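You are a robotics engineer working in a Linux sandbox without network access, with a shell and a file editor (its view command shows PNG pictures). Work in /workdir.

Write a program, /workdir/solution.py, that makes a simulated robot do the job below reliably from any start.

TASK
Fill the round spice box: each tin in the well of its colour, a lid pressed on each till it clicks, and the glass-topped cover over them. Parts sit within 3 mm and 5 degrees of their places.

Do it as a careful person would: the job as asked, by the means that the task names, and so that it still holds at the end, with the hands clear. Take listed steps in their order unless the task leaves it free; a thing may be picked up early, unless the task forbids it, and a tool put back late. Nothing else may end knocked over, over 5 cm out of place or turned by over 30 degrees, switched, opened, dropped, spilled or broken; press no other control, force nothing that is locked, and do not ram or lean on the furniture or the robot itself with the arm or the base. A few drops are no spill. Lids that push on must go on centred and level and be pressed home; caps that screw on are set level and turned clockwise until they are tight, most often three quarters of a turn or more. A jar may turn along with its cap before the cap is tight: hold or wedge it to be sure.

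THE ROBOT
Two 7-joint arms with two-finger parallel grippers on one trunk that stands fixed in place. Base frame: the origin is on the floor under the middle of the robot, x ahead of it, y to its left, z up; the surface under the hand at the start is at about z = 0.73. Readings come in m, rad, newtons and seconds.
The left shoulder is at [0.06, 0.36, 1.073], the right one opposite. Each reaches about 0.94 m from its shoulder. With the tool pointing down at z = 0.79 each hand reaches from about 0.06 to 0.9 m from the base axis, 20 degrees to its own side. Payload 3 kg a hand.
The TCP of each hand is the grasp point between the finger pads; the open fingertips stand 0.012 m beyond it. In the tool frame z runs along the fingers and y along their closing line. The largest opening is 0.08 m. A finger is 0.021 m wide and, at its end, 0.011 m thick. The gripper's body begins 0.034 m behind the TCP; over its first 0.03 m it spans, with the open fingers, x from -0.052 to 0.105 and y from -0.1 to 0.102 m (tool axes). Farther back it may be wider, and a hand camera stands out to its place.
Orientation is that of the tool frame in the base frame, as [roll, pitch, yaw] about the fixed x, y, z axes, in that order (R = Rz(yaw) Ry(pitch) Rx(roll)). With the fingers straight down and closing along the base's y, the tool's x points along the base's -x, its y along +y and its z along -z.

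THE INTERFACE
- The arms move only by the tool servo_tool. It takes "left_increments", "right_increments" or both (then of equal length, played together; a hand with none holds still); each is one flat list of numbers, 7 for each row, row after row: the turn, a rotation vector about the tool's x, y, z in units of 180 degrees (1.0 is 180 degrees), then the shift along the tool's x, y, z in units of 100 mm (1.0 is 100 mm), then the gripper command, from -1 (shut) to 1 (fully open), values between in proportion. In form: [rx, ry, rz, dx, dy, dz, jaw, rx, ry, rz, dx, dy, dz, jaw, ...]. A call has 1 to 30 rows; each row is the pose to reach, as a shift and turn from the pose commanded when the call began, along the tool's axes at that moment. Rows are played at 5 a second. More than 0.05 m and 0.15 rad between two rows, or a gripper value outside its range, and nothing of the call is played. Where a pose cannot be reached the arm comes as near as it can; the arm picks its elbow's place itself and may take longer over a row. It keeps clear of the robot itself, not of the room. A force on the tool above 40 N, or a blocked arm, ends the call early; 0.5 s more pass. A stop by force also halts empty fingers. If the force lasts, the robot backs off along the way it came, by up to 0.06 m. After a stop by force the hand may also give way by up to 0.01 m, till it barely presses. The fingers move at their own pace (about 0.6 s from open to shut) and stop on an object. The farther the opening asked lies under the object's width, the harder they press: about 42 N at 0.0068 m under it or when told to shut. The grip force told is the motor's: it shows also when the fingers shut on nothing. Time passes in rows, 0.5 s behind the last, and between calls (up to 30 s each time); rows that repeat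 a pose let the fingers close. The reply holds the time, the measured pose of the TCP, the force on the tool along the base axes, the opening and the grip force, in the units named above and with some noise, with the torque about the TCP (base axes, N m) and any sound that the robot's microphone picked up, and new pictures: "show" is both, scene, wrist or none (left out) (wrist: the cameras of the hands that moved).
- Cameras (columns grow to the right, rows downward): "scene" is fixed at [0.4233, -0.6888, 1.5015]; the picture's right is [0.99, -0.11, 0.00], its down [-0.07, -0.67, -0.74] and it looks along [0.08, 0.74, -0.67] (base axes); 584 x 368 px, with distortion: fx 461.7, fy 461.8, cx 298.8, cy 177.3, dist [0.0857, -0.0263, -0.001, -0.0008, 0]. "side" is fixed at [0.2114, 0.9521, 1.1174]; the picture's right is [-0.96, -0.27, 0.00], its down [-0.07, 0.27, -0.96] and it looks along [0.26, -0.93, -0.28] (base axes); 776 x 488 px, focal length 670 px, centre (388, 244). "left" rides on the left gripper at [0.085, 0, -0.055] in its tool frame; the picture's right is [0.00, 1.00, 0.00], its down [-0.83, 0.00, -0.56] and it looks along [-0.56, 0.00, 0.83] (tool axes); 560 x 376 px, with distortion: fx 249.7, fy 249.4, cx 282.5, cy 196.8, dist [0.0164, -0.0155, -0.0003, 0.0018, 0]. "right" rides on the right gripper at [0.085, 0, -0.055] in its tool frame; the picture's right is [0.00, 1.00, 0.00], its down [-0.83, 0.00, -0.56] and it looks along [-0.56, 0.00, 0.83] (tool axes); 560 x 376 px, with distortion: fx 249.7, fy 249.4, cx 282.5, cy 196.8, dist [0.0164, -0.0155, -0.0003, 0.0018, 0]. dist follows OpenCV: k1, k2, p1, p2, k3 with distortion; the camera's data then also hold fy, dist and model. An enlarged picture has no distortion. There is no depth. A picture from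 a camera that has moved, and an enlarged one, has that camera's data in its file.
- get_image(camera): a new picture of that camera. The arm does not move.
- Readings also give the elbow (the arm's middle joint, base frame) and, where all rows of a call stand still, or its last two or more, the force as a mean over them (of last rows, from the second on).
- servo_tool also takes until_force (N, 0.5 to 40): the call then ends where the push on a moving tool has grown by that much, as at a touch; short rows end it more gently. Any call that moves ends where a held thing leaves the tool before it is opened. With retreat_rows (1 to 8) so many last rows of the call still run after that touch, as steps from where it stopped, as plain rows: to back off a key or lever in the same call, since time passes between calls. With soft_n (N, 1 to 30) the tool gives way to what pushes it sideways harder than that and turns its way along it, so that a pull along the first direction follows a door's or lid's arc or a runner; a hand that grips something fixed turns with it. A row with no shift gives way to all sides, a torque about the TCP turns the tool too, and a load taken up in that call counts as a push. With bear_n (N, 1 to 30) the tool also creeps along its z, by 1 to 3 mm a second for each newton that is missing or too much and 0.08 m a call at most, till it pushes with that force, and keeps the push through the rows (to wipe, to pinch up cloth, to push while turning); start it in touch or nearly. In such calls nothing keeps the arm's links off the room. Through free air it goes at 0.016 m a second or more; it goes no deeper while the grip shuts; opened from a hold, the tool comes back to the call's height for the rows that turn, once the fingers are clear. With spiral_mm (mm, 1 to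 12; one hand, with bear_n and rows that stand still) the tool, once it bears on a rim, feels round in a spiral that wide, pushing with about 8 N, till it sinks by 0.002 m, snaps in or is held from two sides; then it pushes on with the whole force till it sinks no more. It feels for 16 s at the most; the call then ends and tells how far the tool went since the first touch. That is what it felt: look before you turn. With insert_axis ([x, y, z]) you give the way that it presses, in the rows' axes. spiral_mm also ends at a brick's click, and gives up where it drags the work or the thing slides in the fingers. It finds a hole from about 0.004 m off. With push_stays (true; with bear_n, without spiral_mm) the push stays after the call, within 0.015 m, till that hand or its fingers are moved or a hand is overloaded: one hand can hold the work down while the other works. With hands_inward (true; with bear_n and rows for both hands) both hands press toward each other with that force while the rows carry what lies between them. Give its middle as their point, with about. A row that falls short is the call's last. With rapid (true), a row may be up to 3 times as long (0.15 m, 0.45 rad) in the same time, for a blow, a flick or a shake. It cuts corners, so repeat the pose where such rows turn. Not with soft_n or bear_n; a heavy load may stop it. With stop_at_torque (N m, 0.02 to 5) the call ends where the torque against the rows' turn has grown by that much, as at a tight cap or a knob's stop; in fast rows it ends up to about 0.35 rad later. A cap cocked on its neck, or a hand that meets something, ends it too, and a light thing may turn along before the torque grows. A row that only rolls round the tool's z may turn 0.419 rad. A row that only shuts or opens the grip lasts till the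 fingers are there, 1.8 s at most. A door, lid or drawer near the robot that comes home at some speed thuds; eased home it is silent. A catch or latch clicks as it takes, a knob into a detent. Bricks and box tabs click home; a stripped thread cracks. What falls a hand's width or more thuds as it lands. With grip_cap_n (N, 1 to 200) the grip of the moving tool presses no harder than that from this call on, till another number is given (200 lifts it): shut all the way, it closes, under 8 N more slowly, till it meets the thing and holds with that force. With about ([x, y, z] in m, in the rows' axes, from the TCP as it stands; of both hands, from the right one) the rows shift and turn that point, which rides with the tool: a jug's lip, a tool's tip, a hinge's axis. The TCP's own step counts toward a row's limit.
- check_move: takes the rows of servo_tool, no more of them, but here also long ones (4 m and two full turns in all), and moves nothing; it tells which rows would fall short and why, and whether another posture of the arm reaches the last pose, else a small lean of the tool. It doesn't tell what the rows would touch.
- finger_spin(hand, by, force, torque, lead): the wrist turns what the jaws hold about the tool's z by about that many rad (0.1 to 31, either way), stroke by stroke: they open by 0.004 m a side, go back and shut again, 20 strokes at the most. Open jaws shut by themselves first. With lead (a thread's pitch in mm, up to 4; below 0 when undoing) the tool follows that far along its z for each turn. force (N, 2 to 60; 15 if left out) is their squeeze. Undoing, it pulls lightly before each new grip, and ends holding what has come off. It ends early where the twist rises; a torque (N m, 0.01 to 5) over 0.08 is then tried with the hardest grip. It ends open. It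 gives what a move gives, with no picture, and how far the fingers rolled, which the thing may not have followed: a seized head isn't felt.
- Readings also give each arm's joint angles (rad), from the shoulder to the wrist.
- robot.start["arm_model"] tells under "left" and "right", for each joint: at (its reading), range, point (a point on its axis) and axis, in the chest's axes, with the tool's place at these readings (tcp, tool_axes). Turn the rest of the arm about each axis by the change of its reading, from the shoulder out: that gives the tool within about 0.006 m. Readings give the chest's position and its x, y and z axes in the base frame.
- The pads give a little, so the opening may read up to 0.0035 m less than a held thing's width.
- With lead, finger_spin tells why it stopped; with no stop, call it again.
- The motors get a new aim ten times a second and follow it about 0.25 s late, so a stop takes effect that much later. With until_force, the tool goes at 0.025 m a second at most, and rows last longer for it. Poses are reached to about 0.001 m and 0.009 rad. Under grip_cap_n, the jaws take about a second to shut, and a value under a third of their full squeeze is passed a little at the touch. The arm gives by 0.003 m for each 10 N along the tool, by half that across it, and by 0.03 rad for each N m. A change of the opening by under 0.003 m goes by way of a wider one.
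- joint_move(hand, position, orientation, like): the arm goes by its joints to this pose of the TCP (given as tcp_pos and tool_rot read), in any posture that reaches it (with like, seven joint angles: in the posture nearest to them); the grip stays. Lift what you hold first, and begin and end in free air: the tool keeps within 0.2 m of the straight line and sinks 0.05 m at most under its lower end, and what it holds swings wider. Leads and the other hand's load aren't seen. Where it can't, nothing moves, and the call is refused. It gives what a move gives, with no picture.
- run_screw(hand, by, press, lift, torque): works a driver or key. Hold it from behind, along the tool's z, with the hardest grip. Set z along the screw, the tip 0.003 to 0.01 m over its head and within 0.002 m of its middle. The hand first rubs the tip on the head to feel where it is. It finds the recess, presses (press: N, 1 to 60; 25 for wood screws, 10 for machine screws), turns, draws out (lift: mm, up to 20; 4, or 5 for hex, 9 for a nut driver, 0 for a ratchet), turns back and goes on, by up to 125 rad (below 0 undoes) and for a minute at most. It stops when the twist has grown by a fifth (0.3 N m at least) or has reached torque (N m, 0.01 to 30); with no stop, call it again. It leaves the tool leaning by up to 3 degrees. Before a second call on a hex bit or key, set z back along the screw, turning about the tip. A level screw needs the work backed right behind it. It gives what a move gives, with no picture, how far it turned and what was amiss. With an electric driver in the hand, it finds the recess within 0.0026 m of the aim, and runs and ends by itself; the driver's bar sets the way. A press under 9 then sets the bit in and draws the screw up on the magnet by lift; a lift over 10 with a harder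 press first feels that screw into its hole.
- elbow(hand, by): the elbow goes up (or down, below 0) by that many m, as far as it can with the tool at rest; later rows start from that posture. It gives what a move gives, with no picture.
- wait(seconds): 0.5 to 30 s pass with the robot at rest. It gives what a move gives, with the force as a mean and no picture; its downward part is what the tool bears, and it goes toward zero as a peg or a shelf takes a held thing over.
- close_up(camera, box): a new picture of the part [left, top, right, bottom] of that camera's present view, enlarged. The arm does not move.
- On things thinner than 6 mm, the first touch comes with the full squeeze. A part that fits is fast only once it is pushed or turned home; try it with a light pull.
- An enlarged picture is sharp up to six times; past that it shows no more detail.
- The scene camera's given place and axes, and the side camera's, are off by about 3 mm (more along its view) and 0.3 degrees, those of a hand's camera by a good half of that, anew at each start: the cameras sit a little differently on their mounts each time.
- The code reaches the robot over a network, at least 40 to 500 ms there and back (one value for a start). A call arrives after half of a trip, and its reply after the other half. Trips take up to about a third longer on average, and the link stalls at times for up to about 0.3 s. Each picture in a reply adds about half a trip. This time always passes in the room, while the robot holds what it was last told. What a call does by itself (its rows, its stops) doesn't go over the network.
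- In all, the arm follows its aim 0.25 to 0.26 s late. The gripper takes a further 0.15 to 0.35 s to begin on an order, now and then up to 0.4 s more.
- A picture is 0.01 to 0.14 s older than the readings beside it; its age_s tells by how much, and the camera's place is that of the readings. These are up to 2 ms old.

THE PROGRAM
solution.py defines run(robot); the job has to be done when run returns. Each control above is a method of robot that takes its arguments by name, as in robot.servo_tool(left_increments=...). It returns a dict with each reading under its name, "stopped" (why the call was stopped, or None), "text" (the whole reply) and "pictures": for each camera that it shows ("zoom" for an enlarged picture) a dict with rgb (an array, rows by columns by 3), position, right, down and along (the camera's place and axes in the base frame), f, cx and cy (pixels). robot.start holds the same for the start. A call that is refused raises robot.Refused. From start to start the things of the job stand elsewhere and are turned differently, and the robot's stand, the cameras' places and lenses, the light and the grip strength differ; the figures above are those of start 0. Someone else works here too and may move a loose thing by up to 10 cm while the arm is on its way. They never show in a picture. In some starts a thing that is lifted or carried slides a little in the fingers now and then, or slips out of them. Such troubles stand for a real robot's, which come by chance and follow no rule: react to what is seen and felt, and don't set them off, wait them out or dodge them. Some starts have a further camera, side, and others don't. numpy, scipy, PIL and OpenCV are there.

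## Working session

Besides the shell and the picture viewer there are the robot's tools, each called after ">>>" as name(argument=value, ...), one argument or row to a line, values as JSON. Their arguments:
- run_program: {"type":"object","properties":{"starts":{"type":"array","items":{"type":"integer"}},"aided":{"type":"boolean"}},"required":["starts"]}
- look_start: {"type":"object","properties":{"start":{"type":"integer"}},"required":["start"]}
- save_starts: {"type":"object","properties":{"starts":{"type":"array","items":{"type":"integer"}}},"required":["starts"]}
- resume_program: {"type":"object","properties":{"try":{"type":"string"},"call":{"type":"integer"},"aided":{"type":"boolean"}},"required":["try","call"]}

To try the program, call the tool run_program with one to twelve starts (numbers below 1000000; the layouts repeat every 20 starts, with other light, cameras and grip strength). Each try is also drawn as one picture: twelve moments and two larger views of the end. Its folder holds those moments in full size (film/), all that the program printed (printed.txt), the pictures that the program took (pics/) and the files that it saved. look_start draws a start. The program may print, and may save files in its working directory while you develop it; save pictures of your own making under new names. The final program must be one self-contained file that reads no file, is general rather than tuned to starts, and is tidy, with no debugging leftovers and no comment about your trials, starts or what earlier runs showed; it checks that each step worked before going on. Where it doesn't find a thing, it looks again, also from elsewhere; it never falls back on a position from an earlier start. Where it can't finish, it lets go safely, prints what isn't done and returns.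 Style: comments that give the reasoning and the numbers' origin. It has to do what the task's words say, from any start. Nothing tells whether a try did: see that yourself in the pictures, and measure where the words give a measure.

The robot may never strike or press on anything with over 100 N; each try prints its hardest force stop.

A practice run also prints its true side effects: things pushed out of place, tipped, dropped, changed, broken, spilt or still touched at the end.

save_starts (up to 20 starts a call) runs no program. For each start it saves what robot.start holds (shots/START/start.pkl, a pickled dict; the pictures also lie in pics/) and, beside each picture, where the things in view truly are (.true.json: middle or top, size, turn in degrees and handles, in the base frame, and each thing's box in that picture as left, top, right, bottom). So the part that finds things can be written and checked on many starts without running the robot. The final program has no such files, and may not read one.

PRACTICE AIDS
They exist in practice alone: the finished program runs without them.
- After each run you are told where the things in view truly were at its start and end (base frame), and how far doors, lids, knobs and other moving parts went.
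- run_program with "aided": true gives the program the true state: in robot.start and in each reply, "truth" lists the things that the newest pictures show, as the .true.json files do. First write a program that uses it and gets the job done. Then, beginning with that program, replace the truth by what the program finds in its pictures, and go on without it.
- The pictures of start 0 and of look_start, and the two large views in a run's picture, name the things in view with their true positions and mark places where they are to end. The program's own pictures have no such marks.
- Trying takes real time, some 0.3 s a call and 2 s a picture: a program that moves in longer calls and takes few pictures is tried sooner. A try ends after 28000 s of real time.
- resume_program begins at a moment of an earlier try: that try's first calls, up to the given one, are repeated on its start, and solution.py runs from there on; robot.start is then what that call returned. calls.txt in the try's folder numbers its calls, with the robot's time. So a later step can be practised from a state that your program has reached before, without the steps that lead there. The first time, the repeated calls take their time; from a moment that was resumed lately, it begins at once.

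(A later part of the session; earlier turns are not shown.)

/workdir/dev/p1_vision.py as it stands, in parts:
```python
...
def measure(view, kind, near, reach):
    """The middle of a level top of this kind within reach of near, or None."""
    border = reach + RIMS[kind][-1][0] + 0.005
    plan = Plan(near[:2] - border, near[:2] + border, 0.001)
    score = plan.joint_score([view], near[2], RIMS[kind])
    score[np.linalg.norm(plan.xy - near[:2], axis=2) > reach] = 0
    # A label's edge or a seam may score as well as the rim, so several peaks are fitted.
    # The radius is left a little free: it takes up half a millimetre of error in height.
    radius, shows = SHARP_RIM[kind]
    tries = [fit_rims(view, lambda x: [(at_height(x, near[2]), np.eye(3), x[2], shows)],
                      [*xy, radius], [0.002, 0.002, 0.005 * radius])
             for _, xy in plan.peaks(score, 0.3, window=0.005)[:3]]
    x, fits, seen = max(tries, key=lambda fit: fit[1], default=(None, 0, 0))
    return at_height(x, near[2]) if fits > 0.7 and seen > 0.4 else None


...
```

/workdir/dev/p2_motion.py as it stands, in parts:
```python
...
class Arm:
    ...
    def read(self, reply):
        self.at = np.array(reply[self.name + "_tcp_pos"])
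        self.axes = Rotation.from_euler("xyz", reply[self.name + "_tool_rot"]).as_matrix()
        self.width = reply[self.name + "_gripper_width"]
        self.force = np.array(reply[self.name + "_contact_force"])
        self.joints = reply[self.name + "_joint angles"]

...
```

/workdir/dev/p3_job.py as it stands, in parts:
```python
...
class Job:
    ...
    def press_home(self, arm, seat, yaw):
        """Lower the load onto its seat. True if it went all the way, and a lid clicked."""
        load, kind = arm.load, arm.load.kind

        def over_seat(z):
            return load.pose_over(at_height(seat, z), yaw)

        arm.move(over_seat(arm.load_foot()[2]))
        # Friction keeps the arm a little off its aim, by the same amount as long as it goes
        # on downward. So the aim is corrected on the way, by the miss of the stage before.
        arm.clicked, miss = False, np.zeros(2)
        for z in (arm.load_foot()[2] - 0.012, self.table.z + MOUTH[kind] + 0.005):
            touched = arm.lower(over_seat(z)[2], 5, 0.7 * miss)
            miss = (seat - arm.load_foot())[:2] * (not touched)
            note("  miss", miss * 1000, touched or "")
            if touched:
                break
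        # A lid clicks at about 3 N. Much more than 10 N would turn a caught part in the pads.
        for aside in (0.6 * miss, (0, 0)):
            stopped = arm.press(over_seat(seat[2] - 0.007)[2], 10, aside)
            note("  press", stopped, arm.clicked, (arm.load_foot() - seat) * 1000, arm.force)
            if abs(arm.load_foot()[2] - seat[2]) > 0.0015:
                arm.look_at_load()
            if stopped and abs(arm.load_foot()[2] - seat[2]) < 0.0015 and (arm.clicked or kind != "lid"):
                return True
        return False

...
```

```bash
cd /workdir/dev; sed -i 's/if fits > 0.7 and seen > 0.4 else None/if fits > 0.8 and seen > 0.4 else None/' p1_vision.py; sed -i '/self.force = np.array/d' p2_motion.py; sed -i 's/(arm.load_foot() - seat) \* 1000, arm.force)/(arm.load_foot() - seat) * 1000)/' p3_job.py
cat > final.sh <<'E'
#!/bin/sh
cd /workdir/dev; cat p0_head.py p1_vision.py p2_motion.py p3_job.py | grep -vE '^\s*note\(' > ../solution.py; python3 -m py_compile ../solution.py && wc -l ../solution.py
E
chmod +x final.sh; ./final.sh; grep -n "note" ../solution.py; awk 'length>110{print FILENAME": "FNR": "length}' ../solution.py; python3 - <<'E'
import ast,re,collections
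src=open('/workdir/solution.py').read(); t=ast.parse(src)
names=collections.Counter(re.findall(r'[A-Za-z_]\w*',src))
for n in ast.walk(t):
    if isinstance(n,(ast.FunctionDef,ast.ClassDef)) and names[n.name]<2: print('unused def',n.name)
    if isinstance(n,ast.Name) and isinstance(n.ctx,ast.Store) and names[n.id]<2: print('unused',n.id)
    if isinstance(n,ast.Attribute) and isinstance(n.ctx,ast.Store) and names[n.attr]<2: print('unused attr',n.attr)
    if isinstance(n,ast.FunctionDef):
        st={x.id for x in ast.walk(n) if isinstance(x,ast.Name) and isinstance(x.ctx,ast.Store)}|{a.arg for a in n.args.args}; ld={x.id for x in ast.walk(n) if isinstance(x,ast.Name) and isinstance(x.ctx,ast.Load)}
        if st-ld-{'_'}: print(n.name,st-ld-{'_'})
E
sed -n '/-- the map/,$p' ../solution.py
```

```text
1364 ../solution.py
../solution.py: 843: 111
../solution.py: 1198: 112
unused def run
# ------------------------------------------------------------------- the map

@dataclass(eq=False)
class Well:
    colour: str
    tin: bool = False
    lid: bool = False


class Table:
    """What stands where."""

    def __init__(self):
        self.z = TABLE_Z
        self.block = None       # x, y, yaw
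        self.card = None        # x, y, yaw of the middle of its foot
        self.surroundings = []  # points on the card, the wall and the basket
        self.spots = None       # points on the table top, well within its edges
        self.wells = []
        self.parts = []
        self.covered = False

    def place(self, well, height):
        return at_height(well_places(self.block)[self.wells.index(well)], self.z + height)

    def on_card(self, points):
        return np.asarray(points) @ about_z(self.card[2]).T + at_height(self.card, self.z)

    def card_body(self, height=0.0):
        """The card with the stand behind it, from this height up."""
        outline = (CARD_DEPTH * height / CARD_H, height), (CARD_DEPTH, CARD_H), (CARD_DEPTH, height)
        return self.on_card([(x, side * CARD_WIDTH / 2, z) for side in (-1, 1) for x, z in outline])

    def map_card(self, plan, views):
        score, card = find_card(plan, views, self.z, self.block[0] + BLOCK_R)
        if score > 0.5:
            self.card = card

    def map_surroundings(self, views):
        """The card, the wall at the table's far edge, and the basket beyond its right edge."""
        foot, beside = at_height(self.card, self.z), CARD_WIDTH / 2 + np.arange(0.03, 0.1, 0.004)
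        far = table_edge(views, foot + [0.12, 0, 0], np.array([1, 0, 0]), np.append(beside, -beside))[0]
        left, right = (table_edge(views, foot + [0, side * beside[0], 0], np.array([0, side, 0]),
                                  side * np.arange(-0.15, 0.3, 0.01))[1] for side in (1, -1))
        self.spots = sheet((foot[0] - 0.3, right + 0.04, self.z), (foot[0] + 0.05, left - 0.04, self.z), 0.015)
        # The card's face and the two sides of its stand: a box, sheared to a wedge.
        wedge = sheet((0, -CARD_WIDTH / 2, 0), (CARD_DEPTH, CARD_WIDTH / 2, CARD_H), 0.01)
        wedge = wedge[(wedge[:, 0] == 0) | (abs(wedge[:, 1]) == CARD_WIDTH / 2)]
        wedge[:, 0] += (CARD_DEPTH - wedge[:, 0]) * wedge[:, 2] / CARD_H
        self.surroundings = [self.on_card(wedge), sheet((far, -0.6, self.z), (far, 0.6, self.z + 0.6), 0.012)]
        # The basket's rim, and the cloths in it: from and to how far beyond the edge, and how high.
        for inner, outer, height in ((0.045, 0.075, 0.033), (0.075, 0.2, 0.058)):
            self.surroundings.append(sheet((far - 0.6, right - outer, self.z + height),
                                           (far, right - inner, self.z + height), 0.015))

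    def cylinders(self, but=None):
        """Everything round, as (foot, radius, height)."""
        things = [(at_height(self.block, self.z), BLOCK_R, BLOCK_H)]
        for well in self.wells:
            if well.tin and well is not but:
                radius, height = (LID_R, LID_SEATED_H) if well.lid else (TIN_R, TIN_SEATED_H)
                things.append((self.place(well, BLOCK_H), radius, height - BLOCK_H))
        covers = [at_height(self.block, self.z + STEP_H)] if self.covered else []
        for part in self.parts:
            if part is not but and part.kind == "cover":
                covers.append(part.foot())
            elif part is not but:
                things.append((part.foot(), RADIUS[part.kind], HEIGHT[part.kind]))
        for foot in covers:
            things += [(foot, COVER_R, COVER_H), (foot + COVER_H * UP, KNOB_R, KNOB_H - COVER_H)]
        return things

    def bodies(self, z, but=None):
        """What may hide a rim at this level from a camera above."""
        return [self.card_body(z - self.z)] + [
            cylinder(at_height(foot, max(foot[2], z)), radius + 0.001, foot[2] + height - max(foot[2], z))
            for foot, radius, height in self.cylinders(but) if foot[2] + height > z + 0.002]

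    def obstacles(self, but=None):
        """Points on all that the hands must not touch."""
        points = list(self.surroundings)
        for foot, radius, height in self.cylinders(but):
            points.append(cylinder(foot, radius, height))
            points += [cylinder(foot + height * UP, r, 0) for r in np.arange(radius - 0.02, 0.02, -0.02)]
        return np.unique(np.vstack(points), axis=0)

    def ring_shades(self, views):
        return [ring_shade(views, at_height(place, self.z + BLOCK_H)) for place in well_places(self.block)]

    def map_block(self, plan, views):
        """Find the block again, and see which of its wells are still filled and if it is covered."""
        # The wells show by their rings when empty, else by the tins or lids in them.
        scores = [plan.joint_score(views, self.z + height, RIMS[kind]) for kind, height in
                  (("well", BLOCK_H), ("tin", TIN_SEATED_H), ("lid", LID_SEATED_H))]
        yaws = self.block[2] + np.radians(np.arange(-30, 30, 1))
        best, block = best_pattern(plan, np.max(scores, axis=0), yaws)
        if best < 0.5:
            return False
        self.block = block
        # The pattern repeats every 60 degrees; the rings' colours tell which turn it is.
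        outer, names = self.ring_shades(views)[1:], [well.colour for well in self.wells[1:]]
        misfits = [shade_costs(outer[k:] + outer[:k], names, 0).trace() for k in range(6)]
        self.block[2] += np.argmin(misfits) * np.pi / 3
        tins, lids = (plan.value(score, well_places(self.block)) for score in scores[1:])
        # The record is only overruled where hardly anything of the rim shows.
        for well, tin, lid in zip(self.wells, tins, lids):
            well.lid = well.lid and lid > 0.5
            well.tin = well.tin and (well.lid or tin > 0.3)
        glass = plan.joint_score(views, self.z + STEP_H + COVER_H, RIMS["cover"])
        self.covered = plan.value(glass, self.block[None])[0] > 0.55
        return True

    def map_parts(self, plan, views, held):
        """Find the parts that are neither home nor held. Returns the kinds that are missing."""
        due = {"cover": not self.covered, "tin": sum(not well.tin for well in self.wells),
               "lid": sum(not well.lid for well in self.wells)}
        self.parts, missing = [], []
        for kind, rims, least in (("cover", "cover", 0.55), ("lid", "lid", 0.6), ("tin", "far tin", 0.38)):
            count, z = due[kind] - sum(part.kind == kind for part in held), self.z + HEIGHT[kind]
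            peaks = plan.peaks(plan.joint_score(views, z, RIMS[rims]), least) if count else []
            for _, xy in peaks:
                free = all(apart(xy, foot) > radius + RADIUS[kind] - 0.006
                           for foot, radius, _ in self.cylinders())
                if count and free:
                    self.parts.append(Part(kind, at_height(xy, z)))
                    count -= 1
            missing += [kind] * count
        tins = [part for part in self.parts if part.kind == "tin"]
        for tin in tins:
            tin.shade = self.read_shade(tin, views)
        self.name_tins([part.colour for part in held])
        return missing + ["tin's colour"] * (sum(tin.shade is None for tin in tins) > 1)

    def name_tins(self, held):
        """Each loose tin gets one of the colours that are neither home nor in a hand."""
        tins = [part for part in self.parts if part.kind == "tin"]
        names = [well.colour for well in self.wells if not well.tin and well.colour not in held]
        for tin, name in zip(tins, name_colours([tin.shade for tin in tins], names, 1)):
            tin.colour = name

    def read_shade(self, tin, views):
        foot = tin.foot()
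        nearer = [[cylinder(f, r + 0.002, h + 0.001) for f, r, h in self.cylinders(tin)
                   if apart(f, view.at) - r < apart(foot, view.at)] for view in views]
        return wall_shade([view.without(b) for view, b in zip(views, nearer)], foot)

    def still_to_do(self):
        return ([f"the {well.colour} tin" for well in self.wells if not well.tin]
                + [f"the lid of the {well.colour} tin" for well in self.wells if not well.lid]
                + ["the tins and their lids"] * (not self.wells) + ["the cover"] * (not self.covered))


# ------------------------------------------------------------------- the job

LOOK_Z = 1.03           # survey height of the TCP: 3 cm above the card's top
# Places to survey from, from the middle of the card's foot to either side. Two of them
# look into the pocket between the card's side and the wall.
LOOKOUTS = ((-0.02, 0.27), (-0.07, 0.35), (-0.12, 0.07), (-0.30, 0.0), (-0.28, 0.27))
# Where a hand waits, and the arm's joint angles there with the elbow straight above.
REST = (0.36, 0.52)
REST_POSTURE = [-0.49, -0.6, 0.0, 2.75, 0.0, 1.0, -0.49]
YAWS = np.radians(np.arange(-90, 91, 5))
# Leaning more than UPRIGHT, the camera sees a held part's rim nearly edge on. Leaning
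# more than STEEPEST, it would come within 1 cm of the table.
LEANS = (-0.4, -0.3, -0.2, -0.15, -0.1, -0.05, 0.0, 0.05, 0.1, 0.25, 0.35, 0.45, 0.55, 0.65)
UPRIGHT = 0.12
STEEPEST = {"tin": 0.65, "lid": 0.45, "cover": UPRIGHT}
PLAY = 0.012            # the jaws open this much wider than a part to go round it
RELEASE = 0.007         # and this much to let go of it between its neighbours
GRIP = {"tin": 0.039, "lid": 0.015, "cover": 0.070}     # the TCP above a part's foot
# From this height of the TCP the camera has the whole part in view, and the
# fingertips pass over all that stands on the table.
HOVER = {"tin": 0.095, "lid": 0.095, "cover": 0.16}
CARRY = {"tin": 0.070, "lid": 0.094, "cover": 0.072}    # a part's foot over its place
# A chamfer leads a part in from 2 mm off. If it stays caught, these offsets are tried,
# first along the camera's line of sight, where the measures are weakest.
NUDGES = 0.0016 * np.array([(0, 0, 0), (0, 0, 0), (-1, 0, 0), (1, 0, 0), (0, 1, 0), (0, -1, 0)])


class Job:
    def __init__(self, robot):
        self.robot = robot
        self.arms = [Arm(robot, "left"), Arm(robot, "right")]
        self.table = Table()
        self.surveys = 0

    # .............................................................. travelling

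    def route(self, arm, goal):
        """Stops that lead the hand to the goal clear of everything.

        The straight way is tried first, then ways that go higher or back from the card.
        """
        points, start, opening = self.table.obstacles(), arm.aim, max(arm.jaw, arm.width)
        # The way needn't be wider than its ends, but the goal may not lie inside anything.
        at_start, at_goal = (clearance(points, p, opening, arm.load) for p in (start, goal))
        enough = min(0.01, at_start, max(at_goal, -0.002)) - 0.002
        detours = sorted(itertools.product((0, 0.06, 0.12, 0.2), (0, 0.03, 0.07, 0.15, 0.25)), key=sum)
        for back, up in detours:
            stops = [goal]
            if back or up:
                x, z = max(start[0], goal[0]) - back, min(start[2], goal[2]) + up
                bends = [np.array([min(p[0], x), p[1], max(p[2], z), *p[3:]]) for p in (start, goal)]
                stops = [p for p in bends if (p != start).any() and (p != goal).any()] + stops
            poses = (p for a, b in zip([start] + stops, stops) for p in between(a, b, 0.012, 0.12))
            if all(clearance(points, p, opening, arm.load) >= enough for p in poses):
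                return stops
        raise Trouble(f"the {arm.name} hand has no clear way")

    def go(self, arm, goal):
        # Till the surroundings are mapped, all moves stay high up or near the block.
        arm.move(*(self.route(arm, goal) if self.table.surroundings else [goal]))

    def rest(self, arm):
        self.go(arm, np.array([REST[0], REST[1] * arm.side, LOOK_Z, 0, arm.load.lean if arm.load else 0]))
        if arm.wound_up() and not arm.load:
            arm.unwind(REST_POSTURE)

    def make_way(self, arm, goal):
        """Send the other hand to its rest if it is near this hand's goal."""
        other = self.arms[arm is self.arms[0]]
        if other.side * other.aim[1] < 0.5 and other.side * (other.aim[1] - goal[1]) < 0.45:
            self.rest(other)

    def travel(self, arm, goal):
        if arm.wound_up() and not arm.load:
            self.rest(arm)
        self.make_way(arm, goal)
        self.go(arm, goal)

    def look_from(self, arm, pose, points=None):
        # A view from as near as the arm gets will do.
        with contextlib.suppress(OutOfReach):
            self.travel(arm, pose)
        return arm.look(points).without(arm.load_bodies())

    # ............................................................... surveying

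    def look_down(self, arm, x, y, yaw=0.0):
        # Leaning 0.3 rad back, the camera looks nearly straight down.
        pose = np.array([x, y, LOOK_Z, yaw, -0.3])
        while arm.strain(pose) > 0.5 and pose[0] > 0.45:
            pose[0] -= 0.02
        return self.look_from(arm, pose)

    def prepare(self):
        """Find the block and the card, calibrate the cameras, and read the wells' colours."""
        table, views = self.table, []
        for arm in self.arms:
            arm.move(raised(arm.aim, max(0, LOOK_Z - arm.aim[2])))
        plan = Plan((0.15, -0.55), (1.0, 0.55), 0.0015)
        for places in (((0.42, 0.25), (0.52, 0.1)), ((0.56, 0.3), (0.34, 0.32))):
            views += [self.look_down(arm, x, y * arm.side) for arm in self.arms for x, y in places]
            rings = plan.joint_score(views, table.z + BLOCK_H, RIMS["well"])
            score, table.block = best_pattern(plan, rings, np.radians(np.arange(0, 60, 2)))
            table.map_card(plan, views)
            if score > 0.5 and table.card is not None:
                break
        else:
            raise Trouble("the block or the card wasn't found")
        rings = [view for arm in self.arms[::-1] for view in self.calibrate(arm)]
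        table.wells = [Well(name) for name in name_colours(table.ring_shades(rings), list(COLOURS), 0)]

    def calibrate(self, arm):
        """Find how the camera sits on the hand, from three different views of the rings."""
        table, views, sightings = self.table, [], []
        middle = at_height(table.block, table.z + BLOCK_H)
        for yaw, lean, height in ((0, -0.45, 0.22), (-1.2, -0.1, 0.16), (1.2, -0.1, 0.16)):
            axes = attitude(yaw, lean)
            along = axes @ CAMERA_AXES[:, 2]
            camera = middle + along * height / along[2]
            pose = np.array([*(camera - axes @ CAMERA_AT), yaw, lean])
            views.append(self.look_from(arm, pose, middle + BLOCK_R * unit_circle(24)))
            sightings += ring_sightings(views[-1], table.block, middle[2])
        if len(sightings) < 12 or len({id(view) for view, _, _ in sightings}) < 3:
            raise Trouble("too few rings were seen to calibrate a camera")
        mount, z, block, miss = solve_mount(sightings, table.block, TABLE_Z)
        if miss > 0.0002:
            raise Trouble("the views of the rings don't agree")
        arm.mount, arm.table_z, table.z, table.block = mount, z, z, block
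        return views

    def survey(self):
        """Map the table; look again, from a little elsewhere, as long as something is missing."""
        table = self.table
        plan = Plan(table.card[:2] - (0.55, 0.48), table.card[:2] + (0.2, 0.48), 0.0015)
        for _ in range(3):
            x, y, yaw = (0.025, 0.03, 0.35) * np.sin(self.surveys * np.array([2.0, 1.1, 1.6]))
            self.surveys += 1
            views = [self.look_down(arm, table.card[0] + dx + x, table.card[1] + dy * arm.side + y, yaw)
                     for arm in self.arms for dx, dy in LOOKOUTS]
            table.map_card(plan, views)
            views = [view.without([table.card_body()]) for view in views]
            table.map_surroundings(views)
            held = [arm.load.part for arm in self.arms if arm.load]
            missing = table.map_parts(plan, views, held) if table.map_block(plan, views) else ["block"]
            if not missing:
                return
            print("Not seen:", ", ".join(missing))
        if "block" in missing:
            raise Trouble("the block wasn't found")

    # ................................................................. picking

    def seat(self, kind, well):
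        """Where the foot of a part of this kind is to end."""
        table = self.table
        return table.place(well, HOME[kind]) if well else at_height(table.block, table.z + HOME[kind])

    def well_for(self, part):
        """A tin's own well; for a lid the middle one first, then from left to right."""
        table = self.table
        if part.kind == "tin":
            return next(well for well in table.wells if well.colour == part.colour)
        if part.kind == "lid":
            return min((well for well in table.wells if well.tin and not well.lid),
                       key=lambda well: (well is not table.wells[0], -table.place(well, 0)[1]))
        return None

    @staticmethod
    def grip_pose(part, yaw, lean):
        # A leaning fingertip reaches down with its corner, 0.0105 from its middle.
        rise = 0.0105 * abs(np.sin(lean)) - 0.012 * (1 - np.cos(lean))
        return np.array([*(part.foot() + (GRIP[part.kind] + rise) * UP), yaw, lean])

    def choose_grip(self, part, steepest):
        """The hand and pose with which to take the part: clear of things, then plain and near."""
        kind, points = part.kind, self.table.obstacles(but=part)
        points = points[np.linalg.norm(points - part.top, axis=1) < 0.45]
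        seat, options = self.seat(kind, self.well_for(part)), []
        for yaw, lean in itertools.product(YAWS, [lean for lean in LEANS if lean <= steepest]):
            pose = self.grip_pose(part, yaw, lean)
            lifted = raised(pose, CARRY[kind])
            over_seat = np.array([*seat[:2], lifted[2], 0, min(lean, UPRIGHT)])
            gap = min(clearance(points, p, WIDTH[kind] + PLAY) for p in (pose, lifted))
            # A millimetre under 8 of gap costs as much as 0.1 rad of lean or 1 rad of yaw.
            cost = 150 * max(0, 0.008 - gap) + 0.15 * abs(yaw) + 1.5 * abs(lean)
            for arm in self.arms:
                strain = max(arm.strain(p) for p in (pose, lifted, over_seat))
                offside = max(0, (self.table.block[1] - part.top[1]) * arm.side)
                if strain < 1 and gap > -0.002:
                    options.append((cost + 3 * offside + 0.3 * strain, arm, pose))
        for _, arm, pose in sorted(options, key=lambda option: option[0])[:40]:
            self.make_way(arm, pose)
            if arm.can_reach([raised(pose, CARRY[kind]), pose]):
                return arm, pose
        raise Trouble(f"no grip on a {kind} is clear and in reach")

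    def pick(self, part, steepest):
        """Take the part and lift it. Returns the arm that holds it."""
        table, kind = self.table, part.kind
        arm, pose = self.choose_grip(part, steepest)
        table.z = arm.table_z
        part.top[2] = table.z + HEIGHT[kind]
        arm.jaw = WIDTH[kind] + PLAY
        # Leaning toward the camera lowers it by about 0.1 m a radian.
        self.travel(arm, np.array([*pose[:2], table.z + HOVER[kind] + 0.1 * max(0, pose[4]), *pose[3:]]))
        view = arm.look(cylinder(part.foot(), RADIUS[kind] + 0.012, HEIGHT[kind]))
        top = measure(view.without(table.bodies(part.top[2], but=part)), kind, part.top, 0.01)
        if top is None:
            raise Trouble(f"a {kind} is no longer where it was seen")
        shift, part.top = (top - part.top)[:2], top
        if kind == "tin":
            seen = table.read_shade(part, [view])
            part.shade = part.shade if seen is None else seen
            table.name_tins([])
        pose = self.grip_pose(part, *pose[3:])
        if arm.lower(pose[2] + 0.03, 4, shift) or arm.lower(pose[2], 4, 0.5 * (top - arm.at)[:2]):
            raise Trouble(f"the hand touched something beside a {kind}")
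        offset = (part.top - arm.at) @ arm.axes
        arm.set_jaws(0)
        # The pads give by about 1.5 mm.
        if abs(arm.width - WIDTH[kind] + 0.0015) > 0.003:
            raise Trouble(f"the fingers didn't close on a {kind}")
        # Closing, the fingers have centred the part between them.
        arm.load = Load(part, offset * [1, 0, 1], -np.arcsin(arm.axes[2, 0]), pose)
        table.parts.remove(part)
        arm.move(raised(arm.aim, CARRY[kind]))
        return arm

    def fetch(self, part):
        """Pick the part; one that only a steep grip gets out of its corner is taken a second time."""
        arm = self.pick(part, STEEPEST[part.kind])
        if arm.load.origin[4] > UPRIGHT:
            self.stand_down(arm)
            arm = self.pick(part, UPRIGHT)
        return arm

    # ................................................................. placing

    def setting_yaw(self, arm, well):
        """The yaw near the present one with which the open fingers fit best round the seat."""
        load, options = arm.load, []
        points, seat = self.table.obstacles(but=well), self.seat(load.kind, well)
        points = points[np.linalg.norm(points - seat, axis=1) < 0.45]
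        for yaw in YAWS:
            pose = load.pose_over(seat, yaw)
            if arm.strain(pose) < 1:
                gap = clearance(points, pose, WIDTH[load.kind] + RELEASE)
                options.append((200 * max(0, 0.006 - gap) + 0.1 * abs(yaw - arm.aim[3]) + 0.05 * abs(yaw), yaw))
        if not options:
            raise Trouble(f"the {arm.name} hand can't reach the block")
        return min(options)[1]

    def measure_seat(self, arm, view, well):
        """Measure where the load's foot is to end: on the tin for a lid, else by the wells."""
        table, kind = self.table, arm.load.kind
        view = view.without(arm.load_bodies())
        if kind == "lid":
            rim = table.place(well, TIN_SEATED_H)
            seen = measure(view.without(table.bodies(rim[2], but=well)), "tin", rim, 0.008)
            if seen is None:
                raise Trouble(f"the {well.colour} tin is no longer where it was")
            return at_height(seen, table.z + HOME[kind])
        by, z = ("well", table.z + BLOCK_H) if kind == "tin" else ("lid", table.z + LID_SEATED_H)
        pose = measure_block(view.without(table.bodies(z)), by, table.block, z)
        # Beyond the survey's error the block has been moved, perhaps by more than a whole well.
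        if pose is None or apart(pose, table.block) > 0.006:
            raise Trouble("the block is no longer where it was")
        table.block = pose
        return self.seat(kind, well)

    def put(self, arm):
        """Set the load into its place, press it home and let go."""
        table, load, kind = self.table, arm.load, arm.load.kind
        table.z, well = arm.table_z, self.well_for(load.part)
        yaw, seat = self.setting_yaw(arm, well), self.seat(kind, well)
        around_seat = (cylinder(table.place(well, MOUTH[kind]), 0.036, 0) if kind == "lid" else
                       cylinder(at_height(table.block, table.z + BLOCK_H), BLOCK_R, 0))
        for nudge in NUDGES:
            self.travel(arm, load.pose_over(at_height(seat, table.z + CARRY[kind]), yaw))
            view = arm.look_at_load(around_seat)
            # A part that has tipped is better stood down and taken afresh than forced in.
            if abs(load.lean - load.origin[4]) > 0.06:
                raise Trouble(f"a {kind} has tipped in the fingers")
            seat = self.measure_seat(arm, view, well)
            if self.press_home(arm, seat + about_z(yaw) @ nudge, yaw):
                break
            arm.move(raised(arm.aim, table.z + CARRY[kind] - arm.load_foot()[2]))
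        else:
            raise Trouble(f"a {kind} doesn't go home")
        arm.load = None
        arm.set_jaws(WIDTH[kind] + RELEASE)
        if well:
            setattr(well, kind, True)
        arm.move(raised(arm.aim, 0.05))
        top = seat + HEIGHT[kind] * UP
        seen = measure(arm.look(cylinder(top, RADIUS[kind] + 0.008, 0)), kind, top, 0.004)
        if seen is None:
            raise Trouble(f"a {kind} that was let go isn't seen in its place")
        table.covered = kind == "cover"

    def press_home(self, arm, seat, yaw):
        """Lower the load onto its seat. True if it went all the way, and a lid clicked."""
        load, kind = arm.load, arm.load.kind

        def over_seat(z):
            return load.pose_over(at_height(seat, z), yaw)

        arm.move(over_seat(arm.load_foot()[2]))
        # Friction keeps the arm a little off its aim, by the same amount as long as it goes
        # on downward. So the aim is corrected on the way, by the miss of the stage before.
        arm.clicked, miss = False, np.zeros(2)
        for z in (arm.load_foot()[2] - 0.012, self.table.z + MOUTH[kind] + 0.005):
            touched = arm.lower(over_seat(z)[2], 5, 0.7 * miss)
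            miss = (seat - arm.load_foot())[:2] * (not touched)
            if touched:
                break
        # A lid clicks at about 3 N. Much more than 10 N would turn a caught part in the pads.
        for aside in (0.6 * miss, (0, 0)):
            stopped = arm.press(over_seat(seat[2] - 0.007)[2], 10, aside)
            if abs(arm.load_foot()[2] - seat[2]) > 0.0015:
                arm.look_at_load()
            if stopped and abs(arm.load_foot()[2] - seat[2]) < 0.0015 and (arm.clicked or kind != "lid"):
                return True
        return False

    def free_spot(self, arm):
        """The spot and yaw nearest to where the load was taken at which it can be stood down.

        There must also be room to take it again with an upright hand.
        """
        load, points = arm.load, self.table.obstacles()
        spots = sorted(self.table.spots, key=lambda spot: apart(spot, load.origin))
        for spot, yaw in itertools.product(spots, (load.origin[3], 0.0)):
            poses = load.pose_over(spot, yaw), np.array([*(spot + GRIP[load.kind] * UP), yaw, 0])
            if all(arm.strain(pose) < 0.8 and clearance(points, pose, WIDTH[load.kind] + PLAY, held) > 0.012
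                   for pose, held in zip(poses, (load, None))):
                return at_height(spot, arm.table_z), yaw
        raise Trouble(f"there is no room to stand a {load.kind} down")

    def stand_down(self, arm):
        """Stand the load on the table, to take it afresh or to have the hand free to look round."""
        load, kind = arm.load, arm.load.kind
        foot, yaw = self.free_spot(arm)
        standing = load.pose_over(foot, yaw)
        self.travel(arm, raised(standing, CARRY[kind]))
        touched = arm.lower(standing[2] + 0.015, 4) or arm.press(standing[2] - 0.01, 4)
        # Any higher, it would be standing on some other part.
        if touched and arm.load_foot()[2] < foot[2] + 0.008:
            load.part.top = at_height(arm.load_foot(), foot[2] + HEIGHT[kind])
            self.table.parts.append(load.part)
            arm.load = None
            arm.set_jaws(WIDTH[kind] + PLAY)
        arm.move(raised(arm.aim, CARRY[kind]))
        if arm.load:
            raise Trouble(f"a {kind} couldn't be stood down")

    # ................................................................ the order

    def next_part(self):
        """Tins in the card's order, then lids from left to right, then the cover."""
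        table = self.table
        kind = ("tin" if not all(well.tin for well in table.wells) else
                "lid" if not all(well.lid for well in table.wells) else "cover")
        parts = [part for part in table.parts if part.kind == kind]
        if not parts:
            raise Trouble(f"no {kind} is in sight")
        return min(parts, key=lambda p: list(COLOURS).index(p.colour) if kind == "tin" else -p.top[1])

    def back_off(self):
        """Lift the hands out from between things, and stand down what they hold."""
        for arm in self.arms:
            if not arm.load and arm.jaw == 0:
                arm.set_jaws(min(0.08, arm.width + RELEASE))
            with contextlib.suppress(OutOfReach):
                if arm.aim[2] < self.table.z + 0.12:
                    arm.move(raised(arm.aim, self.table.z + 0.12 - arm.aim[2]))
            if arm.load:
                # If the map is too stale for that, the hand keeps its load till after the survey.
                with contextlib.suppress(Trouble):
                    self.stand_down(arm)
            if not arm.load:
                arm.jaw = 0.08

    def fill(self):
        """Map the table and do what is still to be done."""
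        self.back_off()
        if not self.table.wells:
            self.prepare()
        self.survey()
        for arm in self.arms:
            if arm.load:
                self.stand_down(arm)
        while not self.table.covered:
            self.put(self.fetch(self.next_part()))

    def work(self):
        """Go on after each trouble, till five in a row have brought the job no further."""
        setbacks, least_left = 0, np.inf
        while not self.table.covered and setbacks < 5:
            try:
                self.fill()
            except (Trouble, self.robot.Refused) as trouble:
                print("Looking again:", trouble)
                left = len(self.table.still_to_do()) if self.table.wells else np.inf
                setbacks, least_left = 1 if left < least_left else setbacks + 1, min(left, least_left)
        for step in (self.back_off, *(lambda arm=arm: self.rest(arm) for arm in self.arms)):
            with contextlib.suppress(Trouble, self.robot.Refused):
                step()
        if not self.table.covered:
            print("Not done:", ", ".join(self.table.still_to_do()))


def run(robot):
    Job(robot).work()
```

```bash
cd /workdir && ls && ls dev && wc -l solution.py && cat dev/final.sh && awk 'length>110 {print FILENAME": "FNR": "length}' solution.py
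```

```text
__pycache__
dev
pics
runs
shots
solution.py
start0
base0.py
build.sh
cards.pkl
cols.pkl
data.py
ed.py
edges.pkl
final.sh
grab.py
m0.png
m1.png
mont.py
mounts.pkl
old1
old2
old3
p0_head.py
p1_vision.py
p2_motion.py
p3_job.py
p9_dev.py
replay.py
stats.py
t1.py
t10.py
t11.py
t12.py
t13.py
t14.py
t15.py
t16.py
t17.py
t18.py
t19.py
t2.py
t20.py
t21.py
t22.py
t23.py
t24.py
t25.py
t26.py
t27.py
t27b.py
t28.py
t29.py
t3.py
t30.py
t31.py
t32.py
t4.py
t5.py
t5b.py
t5c.py
t6.py
t7.py
t8.py
t9.py
truth.py
vis0.py
1364 solution.py
#!/bin/sh
cd /workdir/dev; cat p0_head.py p1_vision.py p2_motion.py p3_job.py | grep -vE '^\s*note\(' > ../solution.py; python3 -m py_compile ../solution.py && wc -l ../solution.py
solution.py: 843: 111
solution.py: 1198: 112
```

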